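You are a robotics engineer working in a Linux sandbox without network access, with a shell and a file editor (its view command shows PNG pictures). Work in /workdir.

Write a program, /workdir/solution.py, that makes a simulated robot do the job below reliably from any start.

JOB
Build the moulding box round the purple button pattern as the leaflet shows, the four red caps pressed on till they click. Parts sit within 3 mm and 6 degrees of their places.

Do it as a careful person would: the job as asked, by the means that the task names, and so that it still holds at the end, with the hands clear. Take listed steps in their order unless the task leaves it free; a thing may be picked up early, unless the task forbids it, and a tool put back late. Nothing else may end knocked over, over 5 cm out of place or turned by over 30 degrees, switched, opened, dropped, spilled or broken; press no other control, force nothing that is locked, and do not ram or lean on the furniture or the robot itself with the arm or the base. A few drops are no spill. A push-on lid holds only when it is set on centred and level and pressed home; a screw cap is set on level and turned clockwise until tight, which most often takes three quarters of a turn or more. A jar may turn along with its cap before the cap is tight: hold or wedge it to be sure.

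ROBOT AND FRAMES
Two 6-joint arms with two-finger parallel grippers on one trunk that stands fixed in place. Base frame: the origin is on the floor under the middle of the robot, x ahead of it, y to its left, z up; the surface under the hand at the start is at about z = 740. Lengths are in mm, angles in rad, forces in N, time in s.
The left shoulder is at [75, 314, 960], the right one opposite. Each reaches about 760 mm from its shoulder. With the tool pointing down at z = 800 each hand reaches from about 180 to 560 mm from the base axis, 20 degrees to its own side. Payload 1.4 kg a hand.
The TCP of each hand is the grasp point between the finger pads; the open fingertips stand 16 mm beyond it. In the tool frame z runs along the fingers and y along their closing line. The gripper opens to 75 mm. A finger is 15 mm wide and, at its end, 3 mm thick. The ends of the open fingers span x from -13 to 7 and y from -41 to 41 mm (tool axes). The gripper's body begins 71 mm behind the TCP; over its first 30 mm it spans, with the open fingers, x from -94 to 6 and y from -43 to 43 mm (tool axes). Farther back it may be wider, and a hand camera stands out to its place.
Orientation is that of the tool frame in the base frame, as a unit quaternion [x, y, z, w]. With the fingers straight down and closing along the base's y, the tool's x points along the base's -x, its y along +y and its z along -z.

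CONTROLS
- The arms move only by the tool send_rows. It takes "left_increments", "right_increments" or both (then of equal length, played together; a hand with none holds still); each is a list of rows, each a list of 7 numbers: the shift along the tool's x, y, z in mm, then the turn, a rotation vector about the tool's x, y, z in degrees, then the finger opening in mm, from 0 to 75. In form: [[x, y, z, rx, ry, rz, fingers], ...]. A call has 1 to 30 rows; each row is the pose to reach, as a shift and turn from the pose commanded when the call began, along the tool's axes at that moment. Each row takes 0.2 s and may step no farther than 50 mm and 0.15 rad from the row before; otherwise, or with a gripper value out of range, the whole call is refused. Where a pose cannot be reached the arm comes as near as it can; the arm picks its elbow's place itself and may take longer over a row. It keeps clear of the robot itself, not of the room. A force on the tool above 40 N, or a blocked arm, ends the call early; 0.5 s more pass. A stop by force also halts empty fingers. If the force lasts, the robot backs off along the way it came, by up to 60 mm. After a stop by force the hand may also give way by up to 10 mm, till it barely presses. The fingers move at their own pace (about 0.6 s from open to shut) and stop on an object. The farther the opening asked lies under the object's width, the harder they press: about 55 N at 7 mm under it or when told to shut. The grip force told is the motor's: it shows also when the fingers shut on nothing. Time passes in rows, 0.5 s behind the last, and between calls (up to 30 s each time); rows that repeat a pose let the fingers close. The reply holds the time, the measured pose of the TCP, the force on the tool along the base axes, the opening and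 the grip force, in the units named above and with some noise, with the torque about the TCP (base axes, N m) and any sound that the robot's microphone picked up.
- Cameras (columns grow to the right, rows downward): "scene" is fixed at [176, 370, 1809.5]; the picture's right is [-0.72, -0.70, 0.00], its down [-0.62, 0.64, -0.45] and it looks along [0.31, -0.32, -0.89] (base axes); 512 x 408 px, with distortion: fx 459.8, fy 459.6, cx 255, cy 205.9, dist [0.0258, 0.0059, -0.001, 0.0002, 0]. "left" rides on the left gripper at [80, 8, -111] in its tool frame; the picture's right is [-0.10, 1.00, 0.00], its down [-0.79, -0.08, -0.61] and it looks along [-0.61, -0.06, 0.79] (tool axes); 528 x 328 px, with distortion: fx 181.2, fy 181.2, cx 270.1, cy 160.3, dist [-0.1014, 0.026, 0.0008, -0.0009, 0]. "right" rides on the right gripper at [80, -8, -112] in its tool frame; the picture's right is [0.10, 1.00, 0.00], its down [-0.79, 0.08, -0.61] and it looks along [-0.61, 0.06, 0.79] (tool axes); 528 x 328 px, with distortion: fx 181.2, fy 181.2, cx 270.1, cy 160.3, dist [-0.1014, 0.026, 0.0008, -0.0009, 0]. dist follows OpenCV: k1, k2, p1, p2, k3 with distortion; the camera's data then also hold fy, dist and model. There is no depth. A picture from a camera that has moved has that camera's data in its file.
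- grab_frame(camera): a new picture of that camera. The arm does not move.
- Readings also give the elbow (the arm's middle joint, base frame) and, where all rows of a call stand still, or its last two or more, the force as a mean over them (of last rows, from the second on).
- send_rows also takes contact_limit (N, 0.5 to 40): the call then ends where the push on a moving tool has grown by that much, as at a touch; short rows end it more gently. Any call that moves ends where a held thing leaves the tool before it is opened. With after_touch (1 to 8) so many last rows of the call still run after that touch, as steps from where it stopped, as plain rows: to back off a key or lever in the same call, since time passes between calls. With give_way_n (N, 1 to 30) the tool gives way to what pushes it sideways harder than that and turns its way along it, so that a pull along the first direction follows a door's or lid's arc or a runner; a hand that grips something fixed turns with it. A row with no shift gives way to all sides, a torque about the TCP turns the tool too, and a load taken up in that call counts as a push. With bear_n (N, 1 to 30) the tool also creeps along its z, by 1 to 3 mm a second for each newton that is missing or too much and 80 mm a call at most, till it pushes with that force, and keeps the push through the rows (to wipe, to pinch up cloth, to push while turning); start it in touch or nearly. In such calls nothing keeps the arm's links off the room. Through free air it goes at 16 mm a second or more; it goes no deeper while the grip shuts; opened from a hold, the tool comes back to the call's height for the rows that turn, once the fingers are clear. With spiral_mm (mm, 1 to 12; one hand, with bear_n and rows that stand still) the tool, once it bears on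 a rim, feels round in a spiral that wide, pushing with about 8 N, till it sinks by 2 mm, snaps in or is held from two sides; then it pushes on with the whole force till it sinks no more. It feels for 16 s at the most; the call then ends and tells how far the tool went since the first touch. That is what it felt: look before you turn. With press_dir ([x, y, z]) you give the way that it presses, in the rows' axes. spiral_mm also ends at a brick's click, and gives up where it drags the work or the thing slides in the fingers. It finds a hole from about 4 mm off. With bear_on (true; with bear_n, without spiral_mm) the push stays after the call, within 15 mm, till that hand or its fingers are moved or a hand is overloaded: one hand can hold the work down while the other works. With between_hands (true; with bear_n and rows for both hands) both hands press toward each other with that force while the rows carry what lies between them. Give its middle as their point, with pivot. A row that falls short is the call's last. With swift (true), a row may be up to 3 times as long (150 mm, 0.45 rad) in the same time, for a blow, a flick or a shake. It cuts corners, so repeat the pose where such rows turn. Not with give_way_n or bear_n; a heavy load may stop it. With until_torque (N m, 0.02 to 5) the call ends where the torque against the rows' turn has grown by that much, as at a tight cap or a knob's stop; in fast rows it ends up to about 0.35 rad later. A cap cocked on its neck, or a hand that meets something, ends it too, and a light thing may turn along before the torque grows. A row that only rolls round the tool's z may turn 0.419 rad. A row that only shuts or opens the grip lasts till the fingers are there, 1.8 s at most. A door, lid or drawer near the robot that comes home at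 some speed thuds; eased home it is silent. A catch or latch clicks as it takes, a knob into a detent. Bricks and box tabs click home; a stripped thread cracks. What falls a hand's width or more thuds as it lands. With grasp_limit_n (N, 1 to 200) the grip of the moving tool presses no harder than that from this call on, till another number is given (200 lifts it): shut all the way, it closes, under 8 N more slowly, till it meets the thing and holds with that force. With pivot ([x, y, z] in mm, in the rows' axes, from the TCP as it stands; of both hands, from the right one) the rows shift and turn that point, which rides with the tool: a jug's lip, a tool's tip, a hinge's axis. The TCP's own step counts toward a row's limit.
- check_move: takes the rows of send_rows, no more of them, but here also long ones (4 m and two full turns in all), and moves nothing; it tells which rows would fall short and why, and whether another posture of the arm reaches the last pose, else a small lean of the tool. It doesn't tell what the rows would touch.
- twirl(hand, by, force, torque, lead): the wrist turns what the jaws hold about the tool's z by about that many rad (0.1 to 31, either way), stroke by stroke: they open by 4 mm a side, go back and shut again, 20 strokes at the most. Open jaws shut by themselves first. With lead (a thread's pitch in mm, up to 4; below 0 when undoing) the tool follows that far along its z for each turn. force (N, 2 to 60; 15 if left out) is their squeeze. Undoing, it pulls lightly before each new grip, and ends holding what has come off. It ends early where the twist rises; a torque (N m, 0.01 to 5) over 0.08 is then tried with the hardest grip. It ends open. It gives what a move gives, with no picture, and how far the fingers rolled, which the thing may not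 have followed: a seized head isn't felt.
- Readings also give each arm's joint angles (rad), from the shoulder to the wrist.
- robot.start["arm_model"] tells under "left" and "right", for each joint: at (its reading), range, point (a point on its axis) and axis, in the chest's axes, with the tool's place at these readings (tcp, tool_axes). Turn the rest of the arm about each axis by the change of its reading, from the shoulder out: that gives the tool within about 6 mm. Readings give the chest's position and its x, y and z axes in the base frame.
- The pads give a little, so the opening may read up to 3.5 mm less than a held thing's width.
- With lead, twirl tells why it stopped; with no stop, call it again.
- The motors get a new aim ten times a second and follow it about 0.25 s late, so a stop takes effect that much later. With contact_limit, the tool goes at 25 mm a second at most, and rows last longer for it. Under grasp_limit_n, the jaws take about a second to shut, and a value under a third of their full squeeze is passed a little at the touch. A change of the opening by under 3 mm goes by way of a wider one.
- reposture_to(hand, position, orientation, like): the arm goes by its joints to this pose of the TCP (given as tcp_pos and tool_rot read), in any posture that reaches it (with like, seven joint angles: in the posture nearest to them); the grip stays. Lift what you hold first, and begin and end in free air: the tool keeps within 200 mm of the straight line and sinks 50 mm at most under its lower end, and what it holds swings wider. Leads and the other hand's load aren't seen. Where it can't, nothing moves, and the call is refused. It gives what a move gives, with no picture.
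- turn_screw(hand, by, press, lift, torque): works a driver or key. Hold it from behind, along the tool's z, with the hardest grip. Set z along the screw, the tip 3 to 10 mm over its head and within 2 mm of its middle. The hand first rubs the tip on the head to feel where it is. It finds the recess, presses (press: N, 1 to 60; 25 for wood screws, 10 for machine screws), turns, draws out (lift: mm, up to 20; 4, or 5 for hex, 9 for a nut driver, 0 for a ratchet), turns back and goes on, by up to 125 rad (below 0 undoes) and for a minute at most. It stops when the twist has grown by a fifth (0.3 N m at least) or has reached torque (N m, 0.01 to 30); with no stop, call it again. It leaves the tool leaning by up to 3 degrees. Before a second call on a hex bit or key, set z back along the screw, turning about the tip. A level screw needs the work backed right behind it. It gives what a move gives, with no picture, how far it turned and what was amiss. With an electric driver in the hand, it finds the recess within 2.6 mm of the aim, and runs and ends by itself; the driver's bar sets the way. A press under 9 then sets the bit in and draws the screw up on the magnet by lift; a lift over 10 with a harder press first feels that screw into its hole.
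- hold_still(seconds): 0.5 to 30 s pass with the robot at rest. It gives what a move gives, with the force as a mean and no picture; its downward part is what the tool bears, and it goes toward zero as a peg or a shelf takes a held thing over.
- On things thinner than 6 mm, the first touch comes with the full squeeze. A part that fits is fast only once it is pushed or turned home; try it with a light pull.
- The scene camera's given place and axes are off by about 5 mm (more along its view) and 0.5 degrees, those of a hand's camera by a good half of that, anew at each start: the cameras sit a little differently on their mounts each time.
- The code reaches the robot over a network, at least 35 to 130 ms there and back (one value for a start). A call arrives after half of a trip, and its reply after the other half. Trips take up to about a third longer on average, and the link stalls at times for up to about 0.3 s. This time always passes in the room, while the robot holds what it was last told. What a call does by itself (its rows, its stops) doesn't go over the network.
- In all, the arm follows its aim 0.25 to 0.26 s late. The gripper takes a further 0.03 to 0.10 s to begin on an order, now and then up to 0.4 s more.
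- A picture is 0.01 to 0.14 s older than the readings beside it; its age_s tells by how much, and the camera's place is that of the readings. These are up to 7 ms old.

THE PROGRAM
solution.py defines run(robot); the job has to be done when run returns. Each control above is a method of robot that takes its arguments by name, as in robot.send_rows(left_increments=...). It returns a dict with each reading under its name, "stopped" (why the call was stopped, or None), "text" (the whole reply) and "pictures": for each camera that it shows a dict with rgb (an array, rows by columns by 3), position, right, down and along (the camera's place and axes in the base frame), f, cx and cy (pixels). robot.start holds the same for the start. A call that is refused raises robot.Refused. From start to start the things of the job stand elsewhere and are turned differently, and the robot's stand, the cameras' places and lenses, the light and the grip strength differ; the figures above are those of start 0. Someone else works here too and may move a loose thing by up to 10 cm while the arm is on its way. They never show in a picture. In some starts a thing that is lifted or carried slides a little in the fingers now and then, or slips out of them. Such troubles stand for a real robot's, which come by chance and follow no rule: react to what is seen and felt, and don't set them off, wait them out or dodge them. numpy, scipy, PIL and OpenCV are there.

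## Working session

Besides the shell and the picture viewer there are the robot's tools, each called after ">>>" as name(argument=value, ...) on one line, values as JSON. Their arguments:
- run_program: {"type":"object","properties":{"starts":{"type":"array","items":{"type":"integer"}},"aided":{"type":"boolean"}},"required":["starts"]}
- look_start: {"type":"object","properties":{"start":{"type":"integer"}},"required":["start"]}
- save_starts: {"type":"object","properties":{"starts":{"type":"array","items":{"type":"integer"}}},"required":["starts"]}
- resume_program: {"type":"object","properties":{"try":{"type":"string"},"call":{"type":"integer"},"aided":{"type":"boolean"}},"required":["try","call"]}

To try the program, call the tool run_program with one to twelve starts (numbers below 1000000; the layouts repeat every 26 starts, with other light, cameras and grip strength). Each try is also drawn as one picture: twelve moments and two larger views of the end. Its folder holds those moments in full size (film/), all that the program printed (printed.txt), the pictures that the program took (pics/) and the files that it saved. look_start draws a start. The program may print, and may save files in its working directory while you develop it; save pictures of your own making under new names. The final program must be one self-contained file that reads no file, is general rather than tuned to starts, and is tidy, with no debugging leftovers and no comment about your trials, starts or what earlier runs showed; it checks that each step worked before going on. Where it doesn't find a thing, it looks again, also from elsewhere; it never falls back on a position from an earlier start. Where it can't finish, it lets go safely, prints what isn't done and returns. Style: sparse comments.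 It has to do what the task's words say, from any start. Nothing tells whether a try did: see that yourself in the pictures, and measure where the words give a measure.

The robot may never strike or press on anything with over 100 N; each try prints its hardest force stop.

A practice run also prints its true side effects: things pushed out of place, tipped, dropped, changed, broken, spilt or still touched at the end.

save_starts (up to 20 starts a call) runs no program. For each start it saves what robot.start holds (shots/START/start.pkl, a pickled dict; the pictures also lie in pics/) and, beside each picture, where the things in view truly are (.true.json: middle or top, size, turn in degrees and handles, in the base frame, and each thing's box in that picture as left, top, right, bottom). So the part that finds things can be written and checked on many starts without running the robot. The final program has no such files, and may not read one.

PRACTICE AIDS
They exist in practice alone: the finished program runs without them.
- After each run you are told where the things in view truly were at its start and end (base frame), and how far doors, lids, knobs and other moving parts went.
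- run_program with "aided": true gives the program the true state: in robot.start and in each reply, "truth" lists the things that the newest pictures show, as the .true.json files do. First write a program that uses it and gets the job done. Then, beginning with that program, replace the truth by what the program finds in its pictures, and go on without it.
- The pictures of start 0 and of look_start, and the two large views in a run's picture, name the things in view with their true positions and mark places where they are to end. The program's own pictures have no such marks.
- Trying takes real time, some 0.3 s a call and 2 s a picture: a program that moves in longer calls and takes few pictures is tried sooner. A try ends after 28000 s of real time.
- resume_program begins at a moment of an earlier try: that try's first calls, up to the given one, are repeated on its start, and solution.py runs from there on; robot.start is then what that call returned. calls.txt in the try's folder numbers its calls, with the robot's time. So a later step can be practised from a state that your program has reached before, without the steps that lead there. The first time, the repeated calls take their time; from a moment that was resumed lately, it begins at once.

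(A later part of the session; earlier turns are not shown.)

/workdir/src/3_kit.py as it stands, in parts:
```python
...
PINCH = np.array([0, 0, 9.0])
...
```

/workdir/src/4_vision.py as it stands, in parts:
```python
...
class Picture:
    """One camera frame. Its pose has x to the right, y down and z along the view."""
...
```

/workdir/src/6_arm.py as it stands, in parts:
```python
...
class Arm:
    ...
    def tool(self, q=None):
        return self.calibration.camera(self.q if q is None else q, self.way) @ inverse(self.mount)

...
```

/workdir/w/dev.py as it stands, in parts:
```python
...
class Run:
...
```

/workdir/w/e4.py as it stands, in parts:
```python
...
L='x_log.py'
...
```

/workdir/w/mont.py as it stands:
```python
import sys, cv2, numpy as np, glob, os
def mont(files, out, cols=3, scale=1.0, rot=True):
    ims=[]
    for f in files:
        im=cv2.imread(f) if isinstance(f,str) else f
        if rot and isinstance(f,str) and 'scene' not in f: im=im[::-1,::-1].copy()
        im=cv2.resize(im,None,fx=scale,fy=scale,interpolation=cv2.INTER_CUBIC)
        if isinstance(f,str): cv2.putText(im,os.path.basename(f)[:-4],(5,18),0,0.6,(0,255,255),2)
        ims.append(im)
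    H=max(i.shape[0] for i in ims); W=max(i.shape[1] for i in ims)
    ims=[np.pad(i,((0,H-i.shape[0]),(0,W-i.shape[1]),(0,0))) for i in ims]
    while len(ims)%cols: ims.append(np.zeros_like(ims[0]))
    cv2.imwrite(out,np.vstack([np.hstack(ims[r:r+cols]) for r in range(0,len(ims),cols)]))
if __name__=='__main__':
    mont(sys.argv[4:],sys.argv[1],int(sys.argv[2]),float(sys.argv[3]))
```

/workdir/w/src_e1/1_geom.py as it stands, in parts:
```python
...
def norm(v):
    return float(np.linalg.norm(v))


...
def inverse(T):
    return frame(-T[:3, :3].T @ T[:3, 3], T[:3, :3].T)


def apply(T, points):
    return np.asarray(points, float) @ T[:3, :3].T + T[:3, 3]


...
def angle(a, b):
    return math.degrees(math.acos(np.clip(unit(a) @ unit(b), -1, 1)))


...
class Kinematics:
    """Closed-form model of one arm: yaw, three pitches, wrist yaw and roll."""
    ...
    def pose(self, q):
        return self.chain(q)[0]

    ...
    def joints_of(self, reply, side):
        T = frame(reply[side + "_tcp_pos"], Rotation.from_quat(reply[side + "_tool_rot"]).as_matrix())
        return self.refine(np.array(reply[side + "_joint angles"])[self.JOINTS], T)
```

```bash
cd /workdir; cat w/dev.py w/v3.py w/v.py; cat > w/f1.py <<'E'
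import pickle,sys,numpy as np
np.set_printoptions(precision=1,suppress=True,linewidth=200)
run=sys.argv[1]; a,b=map(int,sys.argv[2:4])
log,kept=pickle.load(open(f'runs/{run}/log.pkl','rb'))
for i in range(a,b+1):
    n,kw,r=log[i]
    if n=='grab_frame': print(i,n); continue
    s='left' if 'left_increments' in kw or kw.get('hand')=='left' else 'right'
    print(i,n,s,{k:v for k,v in kw.items() if 'incr' not in k and k not in('like','orientation')},'pos',r[s+'_tcp_pos'],'F',r[s+'_contact_force'],'T',r[s+'_ft_torque'],'w',r[s+'_width'],'q',r[s+'_joint angles'],r['stopped'])
    if s+'_increments' in kw and len(sys.argv)>4: print(np.array(kw[s+'_increments']))
E
python3 w/f1.py 021_start53 364 371 v; python3 w/f1.py 021_start56 456 461 v;  python3 w/f1.py 021_start70 94 105
```

```text
import pickle, sys, time, glob, json, os
sys.path.insert(0,'/workdir/w')
for f in sorted(glob.glob('/workdir/src/[1-9x]*_*.py'), key=lambda f: f.replace('x_log', '8x')):
    if '/ex' not in f: exec(compile(open(f).read(),f,'exec'))
np.set_printoptions(precision=2,suppress=True,linewidth=200)
def shots(run):
    L=pickle.load(open(f'/workdir/runs/{run}/log.pkl','rb')); out=[]
    K={h:Kinematics(L[0]['arm_model'][h],L[0]['chest position']) for h in SIDES}
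    mount={h:inverse(K[h].pose(K[h].joints_of(L[0],h)))@Picture(L[0]['pictures'][h]).read for h in SIDES}
    for r in L:
        if 'time_s' in r: last=r
        for c,d in r['pictures'].items():
            p=Picture(d); p.cam=c; p.reply=last; p.tag=r['tag']; p.truth=r.get('truth'); p.data=d
            if c!='scene': p.width=last[c+'_width']; p.mount=mount[c]; p.kin=K[c]; p.q=K[c].joints_of(last,c); p.qc=r.get('qc',{}).get(c)
            out.append(p)
    return out
def overlay(p,bodies,s=3,at=None,half=60,gamma=0.8,flip=True):
    E=Edges(p,bodies,2); off,ok=E.find(p,2)
    im=cv2.resize((255*(np.clip(p.raw,0,255)/255)**gamma).astype(np.uint8)[:,:,::-1],None,fx=s,fy=s,interpolation=cv2.INTER_CUBIC)
    for i,(u,t) in enumerate(zip(E.uv,E.tangent)):
        c=(0,255,0) if ok[i] and abs(off[i])<0.7 else (0,0,255)
        a,b=((u+0.5+k*0.5*t)*s-0.5 for k in (-1,1))
        cv2.line(im,tuple(int(v*16) for v in a),tuple(int(v*16) for v in b),c,1,cv2.LINE_AA,4)
    if at is not None: im=cv2.getRectSubPix(im,(2*half*s,2*half*s),tuple(float(round(v)) for v in p.pixels(np.array(at,float))*s))
    return im[::-1,::-1].copy() if flip and p.size[0]>520 else im
from mont import mont
LAY=pickle.load(open('/workdir/w/layouts.pkl','rb'))
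def origin_of(th): return np.array(min([t['centre'] for t in th if 'notched' in t['name']]))-[30,245,24]
def kind_of(name):
    n=name.split()
    return KINDS.get(n[-1]) or (KINDS[n[0]+' wall'] if n[-1]=='wall' else None)
def true_parts(i):
    th=LAY[i%26]; b=origin_of(th); out=[]
    for t in th:
        k=kind_of(t['name'])
        if k is None: continue
        c=np.array(t['centre'])-b; R=turn(Z,t['yaw']+(90 if k.name=='bridge' else 0)); h=k.shape.corners[:,2].max()/2
        if t['tilt']>50: R=turn(Z,40*i)@turn(X,90)
        elif t['tilt']>10: R=turn(X if abs(c[1])>360 else -Y,t['tilt'])
        p=Part(k,frame(c,R)@frame((0,0,-h))); p.tilt=t['tilt']; out.append(p)
    return b,out
class Run:
    def __init__(self,name):
        self.log,self.kept=pickle.load(open(f'/workdir/runs/{name}/log.pkl','rb')); self.name=name
        self.first=0
        for f in glob.glob(f'/workdir/runs/{name}/first_*'): self.first=int(f.split('_')[-1])
    def pic(self,n):
        k=self.kept.get(n); r=self.log[n-self.first][2]; d=list(r['pictures'].values())[0]
        if k is None: return Picture(d)
        p=Picture(d,k['balance'] if k['balance'] is not None else (1,1,1)); p.pose=k['pose']; p.k=k; p.truth=r.get('truth')
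        if k['side']:
            p.tool=k.get('true_tool',k['tool']); p.robot=[Body(hand_shape(round(2*k['opening'])),p.tool)]
            p.held=k['held'] and Body(KINDS[k['held'][0]].shape,p.tool@k['held'][1],True)
        else: p.held=None
        p.parts=[Body(KINDS[n].shape,T,True) for n,T,s in k['parts'] if T is not None]
        p.names=[n for n,T,s in k['parts'] if T is not None]
        return p
    def view(self,n,s=3,half=70,at=None,over=True,hand=False):
        p=self.pic(n)
        if n not in self.kept: return cv2.resize(np.uint8(p.raw)[:,:,::-1],None,fx=s,fy=s)
        B=[Body(BOARD,marked=True),Body(BASE,marked=True)]+p.parts+[Body(b.shape,b.pose,hand) for b in p.robot]+([p.held] if p.held else [])
        if at is None and half: at=apply(p.tool,[0,0,22])
        if over: im=overlay(p,B,s,at,half)
        else:
            im=cv2.resize((255*(np.clip(p.raw,0,255)/255)**0.8).astype(np.uint8)[:,:,::-1],None,fx=s,fy=s,interpolation=cv2.INTER_CUBIC)
            if at is not None: im=cv2.getRectSubPix(im,(2*half*s,2*half*s),tuple(float(round(v)) for v in p.pixels(np.array(at,float))*s))
            im=im[::-1,::-1].copy() if p.size[0]>520 else im
        cv2.putText(im,str(n),(4,16),0,0.6,(0,255,255),2); return im
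"""v3.py scale half cols run:call[:p|o|b] ..."""
exec(open('/workdir/w/dev.py').read())
s,half,cols=map(int,sys.argv[1:4]); ims=[]; R={}
for a in sys.argv[4:]:
    name,n,*m=a.split(':'); m=m[0] if m else 'b'
    if name not in R: R={name:Run(name)}
    for o in ([False] if 'p' in m else [True] if 'o' in m else [False,True]): ims.append(R[name].view(int(n),s,half,None,o,'h' in m))
mont(ims,'/workdir/w/a.png',cols)
"""v.py run scale half cols mode(o/p/b) calls..."""
exec(open('/workdir/w/dev.py').read())
r=Run(sys.argv[1]); s,half,cols=map(int,sys.argv[2:5]); mode=sys.argv[5]
ims=[r.view(int(n),s,half,None,o,'h' in mode) for n in sys.argv[6:] for o in ([False] if 'p' in mode else [True] if 'o' in mode else [False,True])]
mont(ims,'/workdir/w/a.png',cols)
364 send_rows left {} pos [556.0, -68.3, 776.1] F [2.8, -1.0, 2.4] T [0.15, 0.05, 0.09] w 45.3 q [0.62, 1.07, 0.0, 1.194, 0.091, 1.484, -0.07] None
[[  23.4  -14.8   16.1    2.1    1.8    2.    46. ]
 [  30.8  -36.    17.1    4.6    1.5    4.    46. ]
 [  38.8  -67.8   13.     8.2    1.6    7.2   46. ]
 [  33.3  -87.7    2.6   10.6    0.4    9.    46. ]
 [  28.4 -107.3   -8.5   13.    -0.8   10.8   46. ]
 [  41.5 -147.4  -18.3   17.8   -0.8   14.9   46. ]
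 [  55.5 -183.9  -29.5   22.3   -0.9   18.8   46. ]
 [  68.1 -212.7  -40.    26.    -1.    22.    46. ]
 [  76.8 -231.   -47.4   28.5   -1.1   24.1   46. ]
 [  79.9 -237.3  -50.1   29.3   -1.2   24.8   46. ]
 [ 104.9 -235.4  -32.2   29.     1.1   25.1   46. ]
 [ 130.6 -232.7  -15.3   28.6    3.4   25.5   46. ]
 [ 140.1 -232.5   -7.5   28.7    3.4   25.5   46. ]
 [ 148.4 -232.4   -0.5   28.7    3.4   25.5   46. ]
 [ 155.6 -232.3    5.4   28.7    3.4   25.5   46. ]
 [ 161.4 -232.2   10.3   28.7    3.4   25.5   46. ]
 [ 165.7 -232.1   13.9   28.7    3.4   25.5   46. ]
 [ 167.8 -232.1   15.7   28.7    3.4   25.5   46. ]
 [ 167.8 -232.1   15.7   28.7    3.4   25.5   46. ]]
365 grab_frame
366 send_rows left {'give_way_n': 30} pos [554.4, -67.5, 775.4] F [1.7, 0.1, -1.0] T [0.05, 0.06, -0.02] w 45.3 q [0.625, 1.068, 0.0, 1.194, 0.098, 1.51, -0.037] None
[[-27.5   4.  -23.   -3.1  -1.3  -2.2  46. ]
 [-29.1   3.6 -24.9  -3.6  -1.3  -2.9  46. ]
 [-29.1   3.6 -24.9  -3.6  -1.3  -2.9  46. ]
 [-22.5   5.7 -13.3  -2.7  -1.6  -2.4  46. ]]
367 send_rows left {'give_way_n': 30} pos [555.9, -67.6, 779.4] F [0.6, -0.1, -0.5] T [-0.02, 0.04, 0.0] w 45.3 q [0.628, 1.061, 0.0, 1.194, 0.098, 1.529, -0.014] None
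[[-20.2   5.1 -10.6  -1.9  -2.1  -1.3  46. ]
 [-17.2  -1.6 -13.1  -1.9  -0.9  -1.4  46. ]
 [-17.2  -1.6 -13.1  -1.9  -0.9  -1.4  46. ]
 [ -1.8   0.1  -0.7  -1.   -0.1  -1.   46. ]]
368 send_rows left {'give_way_n': 30} pos [554.7, -69.1, 755.4] F [-0.4, 0.7, -0.1] T [0.01, -0.04, 0.02] w 45.3 q [0.642, 1.11, 0.0, 1.208, 0.03, 1.58, 0.023] stopped in row 3 (left hand): the force on the tool passed its limit at 40 N (the readings are from after the stop); the commanded pose is now the measured one
[[37.  -1.  22.8 -3.5  1.7 -2.  46. ]
 [43.  -0.9 28.1 -3.5  1.7 -2.  46. ]
 [43.  -0.9 28.1 -3.5  1.7 -2.  46. ]]
369 reposture_to left {'hand': 'left', 'position': [554.7177206746801, -71.21170006654441, 755.7957888197726]} pos [554.5, -69.6, 755.5] F [-3.3, 2.6, 0.2] T [-0.04, -0.01, -0.03] w 45.3 q [0.642, 1.11, 0.0, 1.208, 0.03, 1.58, 0.023] None
370 send_rows left {'give_way_n': 30} pos [554.5, -69.9, 755.5] F [-2.3, 2.0, 0.6] T [0.0, -0.06, -0.03] w 45.3 q [0.642, 1.11, 0.0, 1.208, 0.03, 1.58, 0.023] None
[[-0.1 -0.5 -0.   0.1 -0.  -0.  46. ]]
371 send_rows left {} pos [554.5, -69.9, 755.5] F [-2.5, 1.9, 1.0] T [-0.04, -0.01, 0.0] w 45.3 q [0.642, 1.11, 0.0, 1.208, 0.03, 1.58, 0.023] None
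[[ 0.  0.  0.  0.  0.  0. 46.]]
456 send_rows right {'give_way_n': 30} pos [704.0, -289.4, 790.9] F [7.4, 0.2, 0.0] T [0.01, -0.01, 0.09] w 45.8 q [0.017, 1.213, 0.0, 0.817, 0.365, 1.588, 0.049] None
[[-18.7  -1.4 -15.9   2.4  -1.6   2.3  46. ]
 [ -9.8  -2.6  -1.8   2.9  -1.7   3.2  46. ]
 [ -9.8  -2.6  -1.8   2.9  -1.7   3.2  46. ]
 [-19.3  -0.  -15.    2.   -1.8   2.4  46. ]]
457 send_rows right {'give_way_n': 30} pos [700.6, -290.2, 786.0] F [2.4, 0.5, -0.1] T [0.03, 0.0, 0.06] w 45.8 q [0.017, 1.213, 0.0, 0.831, 0.365, 1.6, 0.066] None
[[ 4.6 -2.1 -0.5  1.3  0.8  1.3 46. ]
 [ 5.  -2.9 -0.6  1.7  0.8  1.8 46. ]
 [ 5.  -2.9 -0.6  1.7  0.8  1.8 46. ]
 [ 0.1 -0.4  0.3  0.7 -0.3  1.1 46. ]]
458 send_rows right {'give_way_n': 30} pos [696.7, -292.8, 765.2] F [-0.6, 0.1, -0.8] T [0.01, -0.07, -0.04] w 45.8 q [0.024, 1.253, 0.0, 0.82, 0.361, 1.646, 0.101] stopped in row 3 (right hand): the force on the tool passed its limit at 40 N (the readings are from after the stop); the commanded pose is now the measured one
[[31.   0.1 21.9  3.3  3.2  1.8 46. ]
 [39.3 -0.1 32.2  3.2  2.4  1.9 46. ]
 [39.3 -0.1 32.2  3.2  2.4  1.9 46. ]]
459 reposture_to right {'hand': 'right', 'position': [698.970324352773, -292.652727565625, 770.2946422175928]} pos [697.0, -292.8, 765.6] F [-4.0, -0.2, -0.4] T [0.0, -0.08, 0.0] w 45.8 q [0.024, 1.255, 0.0, 0.819, 0.361, 1.646, 0.101] None
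460 send_rows right {'give_way_n': 30} pos [697.1, -292.8, 765.7] F [-5.3, -0.6, -1.0] T [0.03, -0.05, 0.01] w 45.8 q [0.024, 1.255, 0.0, 0.819, 0.363, 1.646, 0.101] None
[[-0.5  0.  -0.  -0.  -0.1  0.  46. ]]
461 send_rows right {} pos [697.2, -292.7, 765.9] F [-5.2, 0.0, -1.2] T [-0.01, -0.05, -0.01] w 45.8 q [0.024, 1.255, 0.0, 0.819, 0.363, 1.646, 0.101] None
[[ 0.  0.  0.  0.  0.  0. 46.]]
94 send_rows right {'give_way_n': 30} pos [615.7, -61.9, 803.4] F [-17.3, -6.4, 0.4] T [0.07, -0.11, 0.02] w 52.8 q [0.382, 1.241, 0.0, 0.616, 0.874, 1.255, -1.187] None
95 send_rows right {'give_way_n': 30} pos [615.7, -62.0, 800.3] F [-0.1, -0.3, 4.7] T [-0.05, 0.19, 0.03] w 52.8 q [0.384, 1.255, 0.0, 0.599, 0.883, 1.255, -1.185] None
96 send_rows right {'give_way_n': 30} pos [615.8, -62.1, 801.7] F [0.4, -0.2, 0.7] T [-0.03, -0.01, 0.03] w 52.8 q [0.384, 1.25, 0.0, 0.602, 0.881, 1.255, -1.187] None
97 grab_frame
98 send_rows right {'give_way_n': 30} pos [615.7, -62.3, 802.1] F [-6.0, -3.2, -1.4] T [0.07, -0.08, 0.09] w 52.8 q [0.382, 1.246, 0.0, 0.609, 0.878, 1.255, -1.187] None
99 send_rows right {} pos [617.9, -61.6, 803.3] F [-2.3, -0.9, -1.1] T [0.01, -0.09, 0.02] w 59.3 q [0.384, 1.248, 0.0, 0.604, 0.874, 1.257, -1.187] None
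100 send_rows right {'give_way_n': 30} pos [615.5, -62.5, 836.0] F [-13.8, -5.6, -1.0] T [0.03, -0.14, 0.02] w 58.9 q [0.382, 1.262, 0.0, 0.443, 1.031, 1.257, -1.187] None
101 grab_frame
102 send_rows right {} pos [595.5, -71.0, 815.8] F [8.0, 3.3, 0.1] T [-0.05, 0.12, 0.0] w 34.1 q [0.382, 1.297, 0.0, 0.422, 1.121, 1.257, -1.187] stopped in row 5 (right hand): the force on the tool passed its limit at 40 N (the readings are from after the stop); the commanded pose is now the measured one
103 reposture_to right {'hand': 'right', 'position': [597.1403666201469, -69.51129321889856, 820.0528690917575]} pos [597.6, -69.5, 811.0] F [8.6, 2.3, -1.1] T [0.0, -0.02, 0.04] w 34.1 q [0.384, 1.302, 0.0, 0.433, 1.098, 1.257, -1.187] None
104 send_rows right {} pos [499.6, -54.7, 823.6] F [1.9, -0.5, 4.9] T [-0.04, 0.2, 0.1] w 34.1 q [0.548, 0.634, 0.0, 1.731, 0.124, 1.766, 0.3] None
105 send_rows right {} pos [501.4, -53.6, 806.7] F [1.0, -0.6, 3.5] T [-0.07, 0.16, 0.11] w 34.1 q [0.548, 0.672, 0.0, 1.754, 0.052, 1.766, 0.3] None
```

```bash
cd /workdir; python3 w/v3.py 2 0 2 021_start70:97:o 021_start70:101:o; ls runs/021_start70/film
```

```text
00_0s.png
01_41s.png
02_100s.png
03_171s.png
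04_250s.png
05_375s.png
06_539s.png
07_738s.png
08_1030s.png
09_1208s.png
10_1419s.png
11_1629s.png
```

View /workdir/w/a.png

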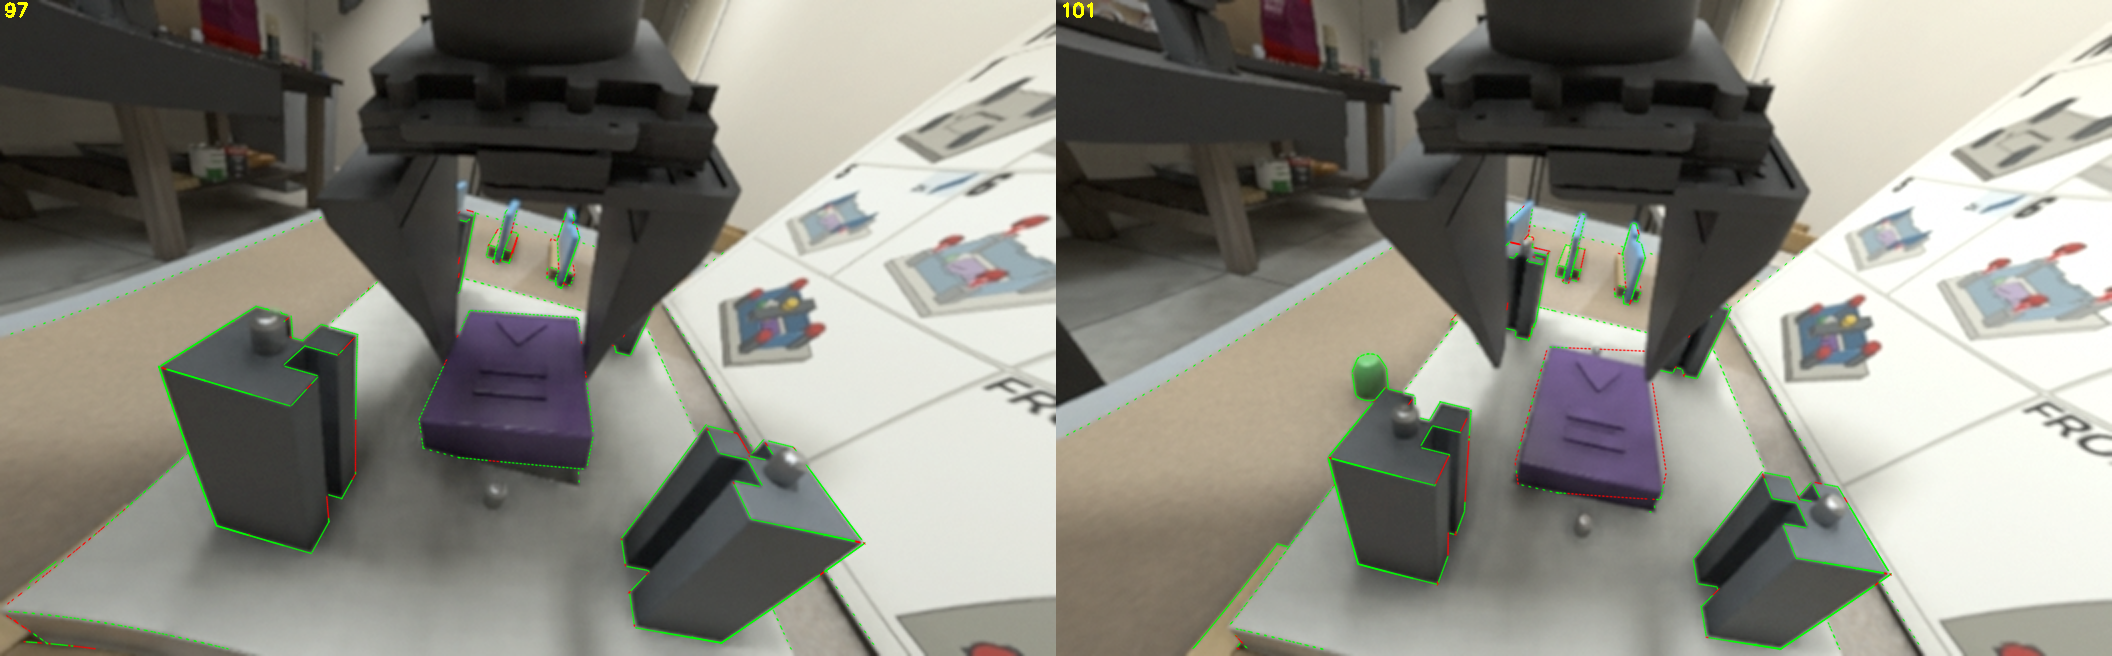

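```bash
cd /workdir; cat > w/f2.py <<'E'
exec(open('/workdir/w/dev.py').read())
r=Run('021_start70'); L=r.log
kin=Kinematics(L[0][2]['arm_model']['right'],L[0][2]['chest position'])
mount=inverse(kin.pose(kin.joints_of(L[0][2],'right')))@Picture(L[0][2]['pictures']['right']).read
print(kin.crook,kin.low,kin.high)
for n in (97,101):
    d=L[n][2]['pictures']['right']; print({k:v for k,v in d.items() if k!='rgb'}); print((Picture(d).read@inverse(mount))[:3,3], L[n-1][2]['right_tcp_pos'], L[n][2].keys())
for n in (100,102): print(np.array(L[n][1]['right_increments'])); print(L[n][2]['text'])
E
python3 w/f2.py
```

```text
0.23992486625616483 [-2.58 -1.54  0.03 -1.54  0.03 -2.06] [3.02 2.06 3.05 1.54 3.11 2.06]
{'position': array([ 606.8, -182.3,  868.8]), 'right': array([-0.95, -0.09, -0.3 ]), 'down': array([-0.31,  0.45,  0.84]), 'along': array([ 0.06,  0.89, -0.45]), 'f': 181.2, 'cx': 270.1, 'cy': 160.3, 'fy': 181.2, 'dist': array([-0.1 ,  0.03,  0.  , -0.  ,  0.  ]), 'model': 'radial', 'age_s': 0.053}
[615.74 -61.98 802.1 ] [615.8, -62.1, 801.7] dict_keys(['stopped', 'text', 'taken', 'pictures'])
{'position': array([ 604.7, -183.3,  901. ]), 'right': array([-0.95, -0.09, -0.29]), 'down': array([-0.3 ,  0.45,  0.84]), 'along': array([ 0.05,  0.89, -0.46]), 'f': 181.2, 'cx': 270.1, 'cy': 160.3, 'fy': 181.2, 'dist': array([-0.1 ,  0.03,  0.  , -0.  ,  0.  ]), 'model': 'radial', 'age_s': 0.029}
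[612.81 -63.38 833.48] [615.5, -62.5, 836.0] dict_keys(['stopped', 'text', 'taken', 'pictures'])
[[ -2.8   -2.73  -6.12   0.2    0.05  -0.09  59.  ]
 [-16.29 -15.13 -30.02   2.21  -0.76  -0.8   59.  ]
 [-19.59 -16.7  -37.56   2.2   -0.76  -0.79  59.  ]
 [-24.05 -18.89 -47.66   2.28  -0.79  -0.82  59.  ]
 [ -7.32  -0.34 -21.64  -1.73   0.84   0.59  59.  ]
 [ -7.32  -0.34 -21.64  -1.73   0.84   0.59  59.  ]]
time_s: 258.5
left_tcp_pos: [215.5, 522.5, 983.7]
left_tool_rot: [-0.3, 0.954, 0.006, 0.013]
left_contact_force: [1.4, 1.1, -0.9]
left_ft_torque: [0.11, 0.02, 0.06]
left_width: 75.0
left_finger_force: 0.1
left_joint angles: [-0.915, 0.129, 0.0, 1.669, 1.316, 1.566, -0.305]
left_elbow: [95.0, 342.8, 1221.9]
right_tcp_pos: [615.5, -62.5, 836.0]
right_tool_rot: [0.706, -0.662, -0.063, -0.244]
right_contact_force: [-13.8, -5.6, -1.0]
right_ft_torque: [0.03, -0.14, 0.02]
right_width: 58.9
right_finger_force: 0.1
right_joint angles: [0.382, 1.262, 0.0, 0.443, 1.031, 1.257, -1.187]
right_elbow: [310.5, -198.6, 1039.3]
right joints allow a turn about the tool's z of: [0.0, -0.873]
chest position: [-0.0, -0.1, 960.0]
chest axes: [[1.0, 0.0, 0.0], [0.0, 1.0, 0.0], [0.0, 0.0, 1.0]]
[[-13.52 -12.89 -22.88   3.04  -1.28  -1.03  34.  ]
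 [  1.86   5.21   0.04  -1.14   0.41   0.43  34.  ]
 [ -9.6   -4.56 -21.33   0.83  -0.39  -0.26  34.  ]
 [-20.82 -13.31 -43.2    2.8   -1.19  -0.95  34.  ]
 [-23.37 -12.75 -51.11   2.74  -1.16  -0.93  34.  ]
 [-26.17 -11.84 -60.15   2.65  -1.12  -0.9   34.  ]
 [-29.13 -10.49 -70.12   2.51  -1.07  -0.85  34.  ]
 [-27.18 -11.71 -62.24   3.06  -1.32  -0.02  34.  ]
 [-30.95  -9.31 -61.43   2.72  -2.73   0.83  34.  ]
 [-32.3   -6.92 -61.32   2.84  -3.42   2.25  34.  ]
 [-33.81  -2.93 -61.24   2.96  -4.34   4.13  34.  ]
 [-40.15   5.31 -59.58   2.8   -5.58   5.9   34.  ]
 [-41.94  13.88 -59.46   2.78  -6.83   8.31  34.  ]
 [-43.22  24.6  -59.51   2.7   -8.15  10.84  34.  ]
 [-43.88  37.02 -59.76   2.54  -9.47  13.36  34.  ]
 [-43.94  50.34 -60.19   2.31 -10.71  15.74  34.  ]
 [-43.53  63.53 -60.75   2.05 -11.82  17.86  34.  ]
 [-42.86  75.41 -61.34   1.79 -12.74  19.62  34.  ]
 [-42.16  84.85 -61.88   1.57 -13.42  20.94  34.  ]
 [-41.65  90.93 -62.25   1.42 -13.85  21.76  34.  ]
 [-41.46  93.02 -62.38   1.37 -13.99  22.04  34.  ]
 [-31.61 100.95 -43.58   0.   -13.01  22.76  34.  ]
 [-21.55 109.82 -25.29  -1.37 -12.02  23.49  34.  ]
 [-16.34 113.31 -14.35  -1.37 -12.02  23.49  34.  ]
 [-11.87 116.31  -4.94  -1.38 -12.02  23.49  34.  ]
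 [ -8.21 118.76   2.74  -1.38 -12.01  23.49  34.  ]
 [ -5.53 120.56   8.37  -1.39 -12.01  23.49  34.  ]
 [ -4.21 121.45  11.14  -1.39 -12.01  23.49  34.  ]
 [ -4.21 121.45  11.14  -1.39 -12.01  23.49  34.  ]]
time_s: 274.9
left_tcp_pos: [215.6, 522.8, 984.0]
left_tool_rot: [-0.3, 0.954, 0.007, 0.013]
left_contact_force: [-0.1, -0.7, 0.2]
left_ft_torque: [0.03, -0.03, 0.0]
left_width: 75.0
left_finger_force: 0.1
left_joint angles: [-0.915, 0.129, 0.0, 1.667, 1.316, 1.567, -0.305]
left_elbow: [95.0, 342.8, 1221.9]
right_tcp_pos: [595.5, -71.0, 815.8]
right_tool_rot: [0.707, -0.674, -0.085, -0.197]
right_contact_force: [8.0, 3.3, 0.1]
right_ft_torque: [-0.05, 0.12, 0.0]
right_width: 34.1
right_finger_force: 0.1
right_joint angles: [0.382, 1.297, 0.0, 0.422, 1.121, 1.257, -1.187]
right_elbow: [312.1, -198.8, 1030.9]
right joints allow a turn about the tool's z of: [0.0, -0.873]
chest position: [-0.0, -0.1, 960.0]
chest axes: [[1.0, 0.0, 0.0], [0.0, 1.0, 0.0], [0.0, 0.0, 1.0]]
stops so far: 1, the hardest at 40 N
stopped in row 5 (right hand): the force on the tool passed its limit at 40 N (the readings are from after the stop); the commanded pose is now the measured one
```

```bash
cd /workdir; cat > w/f3.py <<'E'
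exec(open('/workdir/w/dev.py').read())
import re
for name in sys.argv[1:]:
    try: r=Run(name)
    except Exception as e: continue
    for line in open(f'runs/{name}/trace.txt'):
        m=re.match(r'\[(\d+) .*\] shut (\S+) (\S+) 46.50',line)
        if not m: continue
        n=int(m[1]); k=max(c for c in r.kept if c<=n); K=r.kept[k]; tool=K['tool']
        walls=[T for nm,T,s in K['parts'] if nm=='notched wall' and T is not None]
        T=min(walls,key=lambda T:norm(T[:3,3]-tool[:3,3])); g=inverse(T)@tool
        corners=apply(g,[(5.7,s*23.25,15.3) for s in (-1,1)]); corners=corners[np.abs(corners[:,0]).argsort()]
        print(name,n,K['side'],m[2],m[3],'pinch',apply(g,PINCH),'y',np.degrees(g[:3,1]),'lean %.0f'%angle(g[:3,2],-Z),'inner',corners[0],'outer',corners[1])
E
python3 w/f3.py 021_start70 019_start44 019_start27 019_start32 021_start53 021_start56 021_start74 021_start75 021_start76 021_start60 021_start61 021_start64 021_start71
```

```text
021_start70 223 left 0.91 45.80 pinch [39.08  0.84 50.24] y [57.29 -0.23 -0.4 ] lean 42 inner [15.78  1.01 41.9 ] outer [62.27  0.82 41.58]
021_start70 266 right 0.65 45.70 pinch [-40.13  -0.04  50.61] y [57.3  -0.22  0.18] lean 60 inner [-16.87  -2.7   42.58] outer [-63.37  -2.52  42.44]
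021_start70 287 left 1.16 45.70 pinch [39.27 -1.13 49.91] y [57.29 -0.74 -0.8 ] lean 60 inner [15.87 -3.42 42.14] outer [62.37 -4.02 41.5 ]
021_start70 328 right 1.06 45.60 pinch [-39.76  -1.58  50.86] y [57.29 -0.31  0.33] lean 60 inner [-16.48  -4.36  42.93] outer [-62.98  -4.1   42.66]
021_start70 458 right 0.53 0.30 pinch [-38.99  -0.27  51.87] y [55.63  0.25 13.7 ] lean 49 inner [-14.39  -0.96  49.22] outer [-59.54  -1.16  38.1 ]
021_start70 482 right 0.79 0.00 pinch [-39.39  -1.03  50.94] y [56.51  0.74  9.44] lean 60 inner [-15.09  -3.19  46.76] outer [-60.95  -3.79  39.1 ]
021_start70 512 right 1.24 0.00 pinch [-40.06   0.2   51.9 ] y [56.44  1.11  9.79] lean 61 inner [-15.73  -2.06  47.95] outer [-61.53  -2.96  40.  ]
021_start70 529 left 0.29 45.70 pinch [39.37 -0.19 50.44] y [57.3   0.16 -0.05] lean 60 inner [16.12 -2.91 42.39] outer [62.62 -2.77 42.35]
021_start70 565 left 1.01 45.70 pinch [37.81 -1.02 49.27] y [57.29 -0.51 -0.5 ] lean 60 inner [14.47 -3.37 41.38] outer [60.96 -3.78 40.97]
021_start70 598 left 0.91 45.70 pinch [39.4  -0.63 50.62] y [57.29 -0.39 -0.56] lean 60 inner [16.05 -3.08 42.76] outer [62.55 -3.4  42.31]
021_start70 635 left 0.77 45.90 pinch [38.27 -0.76 49.74] y [57.29 -0.38 -0.64] lean 60 inner [14.91 -3.18 41.9 ] outer [61.41 -3.49 41.38]
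021_start70 666 left 1.27 45.60 pinch [38.97 -0.82 50.38] y [57.29 -0.48 -0.52] lean 60 inner [15.63 -3.24 42.5 ] outer [62.13 -3.63 42.08]
019_start44 506 left 0.61 45.70 pinch [39.12  0.88 51.12] y [57.3   0.05  0.04] lean 36 inner [15.88  1.79 42.66] outer [62.38  1.83 42.69]
019_start44 547 right 0.37 45.90 pinch [-39.63  -0.55  49.89] y [57.11 -0.02  4.67] lean 60 inner [-15.8   -3.15  43.72] outer [-62.15  -3.14  39.93]
019_start44 587 left 0.66 45.80 pinch [38.27 -0.04 50.59] y [57.29 -0.58 -0.75] lean 48 inner [14.9  -0.68 42.44] outer [61.39 -1.15 41.84]
019_start32 165 left 0.40 45.70 pinch [39.17 -0.64 52.02] y [57.29 -0.49 -0.41] lean 49 inner [15.86 -1.4  43.74] outer [62.35 -1.8  43.41]
019_start32 208 left 1.05 45.60 pinch [-41.13  -0.3   50.92] y [57.28 -0.88 -1.24] lean 42 inner [-18.07  -0.7   41.92] outer [-64.56   0.02  42.93]
021_start53 150 left 0.82 45.90 pinch [38.47  0.42 52.87] y [57.28 -0.53 -1.14] lean 48 inner [15.05 -0.23 44.88] outer [61.54 -0.65 43.96]
021_start53 184 left 0.95 45.40 pinch [-38.84  -0.19  52.69] y [57.28 -0.78 -1.09] lean 48 inner [-15.77  -1.37  43.79] outer [-62.26  -0.74  44.68]
021_start56 119 left 0.59 45.70 pinch [39.44 -1.15 51.25] y [57.29 -0.19 -0.77] lean 36 inner [16.08 -0.2  43.11] outer [62.57 -0.36 42.49]
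021_start56 185 left 0.23 45.80 pinch [39.74 -0.31 51.29] y [57.3  -0.01  0.26] lean 48 inner [16.53 -1.19 42.73] outer [63.03 -1.2  42.94]
021_start56 215 left 1.18 45.60 pinch [37.62  0.06 51.44] y [57.3   0.04  0.16] lean 36 inner [14.4   0.93 42.93] outer [60.89  0.96 43.06]
021_start74 283 left 1.09 45.60 pinch [39.9  -1.59 50.91] y [57.28  0.36  1.09] lean 30 inner [16.8   0.01 42.15] outer [63.29  0.3  43.04]
021_start74 325 left 0.83 45.60 pinch [-37.99   0.04  51.39] y [57.29  0.3   0.1 ] lean 30 inner [-14.73   1.91  43.12] outer [-61.23   1.67  43.04]
021_start75 178 left 0.35 45.90 pinch [38.74 -0.07 51.35] y [57.3  -0.07 -0.21] lean 48 inner [15.46 -0.89 42.98] outer [61.96 -0.94 42.81]
021_start75 220 left 1.29 45.70 pinch [37.62 -0.46 51.38] y [57.29  0.04  0.44] lean 30 inner [14.43  1.26 42.89] outer [60.93  1.29 43.24]
021_start60 137 left 0.30 45.40 pinch [39.39  0.2  50.92] y [57.3   0.12  0.07] lean 36 inner [16.14  1.08 42.45] outer [62.64  1.17 42.5 ]
021_start60 180 left 0.48 45.40 pinch [-39.61  -0.71  51.69] y [57.29 -0.23 -0.78] lean 36 inner [-16.48   0.07  42.92] outer [-62.97   0.26  43.55]
021_start61 144 left 0.48 45.50 pinch [39.42 -0.07 50.89] y [57.3  -0.14 -0.  ] lean 48 inner [16.17 -0.86 42.44] outer [62.67 -0.97 42.44]
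021_start61 176 left 0.74 45.50 pinch [39.63  1.05 51.06] y [57.3   0.01 -0.13] lean 30 inner [16.36  2.88 42.81] outer [62.86  2.89 42.71]
021_start64 166 left 0.82 45.70 pinch [38.36 -1.21 52.43] y [57.29 -0.23 -0.52] lean 36 inner [15.03 -0.24 44.19] outer [61.53 -0.43 43.77]
021_start64 206 left 0.95 45.40 pinch [-40.82  -0.75  51.98] y [57.29 -0.34 -0.97] lean 30 inner [-17.71   0.9   43.28] outer [-64.2    1.17  44.07]
021_start64 234 left 1.04 45.70 pinch [-39.52   0.97  50.9 ] y [57.3  -0.08 -0.07] lean 32 inner [-16.28   2.44  42.51] outer [-62.78   2.5   42.57]
021_start71 154 left 0.37 45.50 pinch [39.3   0.35 51.2 ] y [57.3   0.09  0.23] lean 36 inner [16.08  1.23 42.66] outer [62.58  1.3  42.84]
021_start71 201 left 1.20 45.60 pinch [-38.84  -1.6   51.47] y [57.28 -0.46 -1.17] lean 30 inner [-15.75   0.01  42.69] outer [-62.24   0.38  43.64]
```

```bash
cd /workdir; for d in runs/01[2-9]_* runs/02*; do [ -f $d/trace.txt ] && awk -v d=$d '/FETCH/{k=$4" "$5" "$6; f=$0} /\] shut/{w=$NF} /held thing left|DROPPED/{print d, $1, k, "w", w, substr($0,index($0,"]")+2,70)} /SLID/{s=s" "k"("w")"} END{if(s)print d,"SLID:",s}' $d/trace.txt; done; ls -d runs/01[2-9]_* runs/02* | wc -l
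```

```text
runs/017_start10 SLID:  cone left 0.41(16) cone left 0.41(16) cone left 0.41(16) cone left 0.41(16) cone left 0.41(16)
runs/017_start13 SLID:  pattern right 5.95(54) pattern right 5.95(54) pattern right 5.95(54) pattern right 5.95(54) pattern right 5.95(54) pattern right 5.95(54) pattern right 5.95(54) pattern right 5.95(54) pattern right 5.95(54) pattern right 5.95(54) pattern right 5.95(54) pattern right 5.95(54) pattern right 5.95(54) pattern right 5.95(54) pattern right 5.95(54) pattern right 5.95(54) pattern right 5.95(54) pattern right 5.95(54) pattern right 5.95(54) pattern right 5.95(54) pattern right 5.95(54) pattern right 5.95(54) pattern right 5.95(54) pattern right 5.95(54) pattern right 5.95(54) pattern right 5.95(54) pattern right 5.95(54) pattern right 5.95(54) pattern right 5.95(54) pattern right 5.95(54) pattern right 5.95(54) pattern right 5.95(54) pattern right 5.95(54) pattern right 5.95(54) pattern right 5.95(54) pattern right 5.95(54) pattern right 5.95(54) pattern right 5.95(54) pattern right 5.95(54) pattern right 5.95(54) pattern right 5.95(54) pattern right 5.95(54) pattern right 5.95(54) pattern right 5.95(54) pattern right 5.95(54) pattern right 5.95(54) pattern right 5.95(54) pattern right 5.95(54)
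runs/017_start14 SLID:  short wall right(6) short wall right(6) short wall right(6)
runs/017_start16 SLID:  short wall left(6) short wall left(6) short wall left(6) short wall left(6) short wall left(6) short wall left(6)
runs/017_start2 SLID:  cone left 0.72(16)
runs/017_start20 SLID:  cap left 1.95(28)
runs/017_start3 SLID:  cap left 2.50(28) cap left 2.50(28) cap left 2.50(28) cap left 2.50(28) cap left 2.50(28) cap left 2.50(28) cap left 2.50(28) cap left 2.50(28) cap left 2.50(28) cap left 2.50(28) cap left 2.50(28) cap left 2.50(28) cap left 2.50(28) cap left 2.50(28) cap left 2.50(28) cap left 2.50(28)
runs/017_start5 SLID:  cap left 2.93(28) cap right 2.33(28) cap right 2.33(28) cap right 2.33(28) cap right 2.33(28) cap right 2.33(28) cap right 2.33(28) cap right 2.33(28) cap right 2.33(28)
runs/018_start12 SLID:  cap right 3.60(28) cap right 3.57(28) cap right 3.44(28)
runs/018_start3 SLID:  short wall left(6)
runs/019_start26 SLID:  pattern left 7.76(54) cap right 2.00(28) cap right 0.44(28) cap right 0.44(28)
runs/019_start30 SLID:  notched wall left(46.50) notched wall left(46.50) notched wall left(46.50) notched wall left(46.50) notched wall left(46.50)
runs/019_start32 SLID:  notched wall left(46.50) short wall left(6) short wall left(6)
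runs/019_start33 SLID:  cone left 1.48(16) cone left 1.99(16) cone left 1.99(16) cone left 1.74(16) cone left 1.74(16)
runs/019_start44 SLID:  pattern right 11.31(54) pattern right 11.31(54) pattern right 11.31(54) pattern right 11.31(54) pattern right 11.31(54) cone right 4.20(16) cap right 4.96(28) bridge right 8.92(30)
runs/019_start45 [2586 short wall left w 6 TEXT stopped in row 6 (left hand): the held thing left the tool; the c
runs/019_start45 [2587 short wall left w 6 DROPPED short wall [-99.6  285.5   29.26]
runs/019_start45 SLID:  cone left 3.48(16) short wall left(6) short wall left(6) short wall left(6)
runs/019_start48 SLID:  notched wall left(46.50) notched wall left(46.50) notched wall left(46.50) notched wall left(46.50) notched wall left(46.50) cone left 8.20(16) cone left 8.20(16) cone left 8.20(16)
runs/019_start49 SLID:  cone right 5.77(16) short wall left(6) short wall left(6) notched wall left(46.50) notched wall left(46.50) notched wall left(46.50) notched wall left(46.50) notched wall left(46.50)
runs/019_start51 SLID:  cap right 3.26(28) bridge right 9.56(30)
runs/021_start61 SLID:  bridge right 7.15(30)
runs/021_start64 [208 notched wall left w 46.50 TEXT stopped in row 6 (left hand): the held thing left the tool; the c
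runs/021_start64 [209 notched wall left w 46.50 DROPPED notched wall [ 92.33 203.96  82.71]
runs/021_start70 [270 notched wall right w 46.50 TEXT stopped in row 14 (right hand): the held thing left the tool; the
runs/021_start70 [271 notched wall right w 46.50 DROPPED notched wall [ 45.76  88.63 169.95]
runs/021_start70 [668 notched wall left w 46.50 TEXT stopped in row 6 (left hand): the held thing left the tool; the c
runs/021_start70 [669 notched wall left w 46.50 DROPPED notched wall [ 35.76 314.3   81.33]
runs/021_start70 SLID:  notched wall right(46.50) notched wall right(46.50) notched wall right(46.50) notched wall right(46.50) notched wall right(46.50) notched wall right(46.50)
60
```

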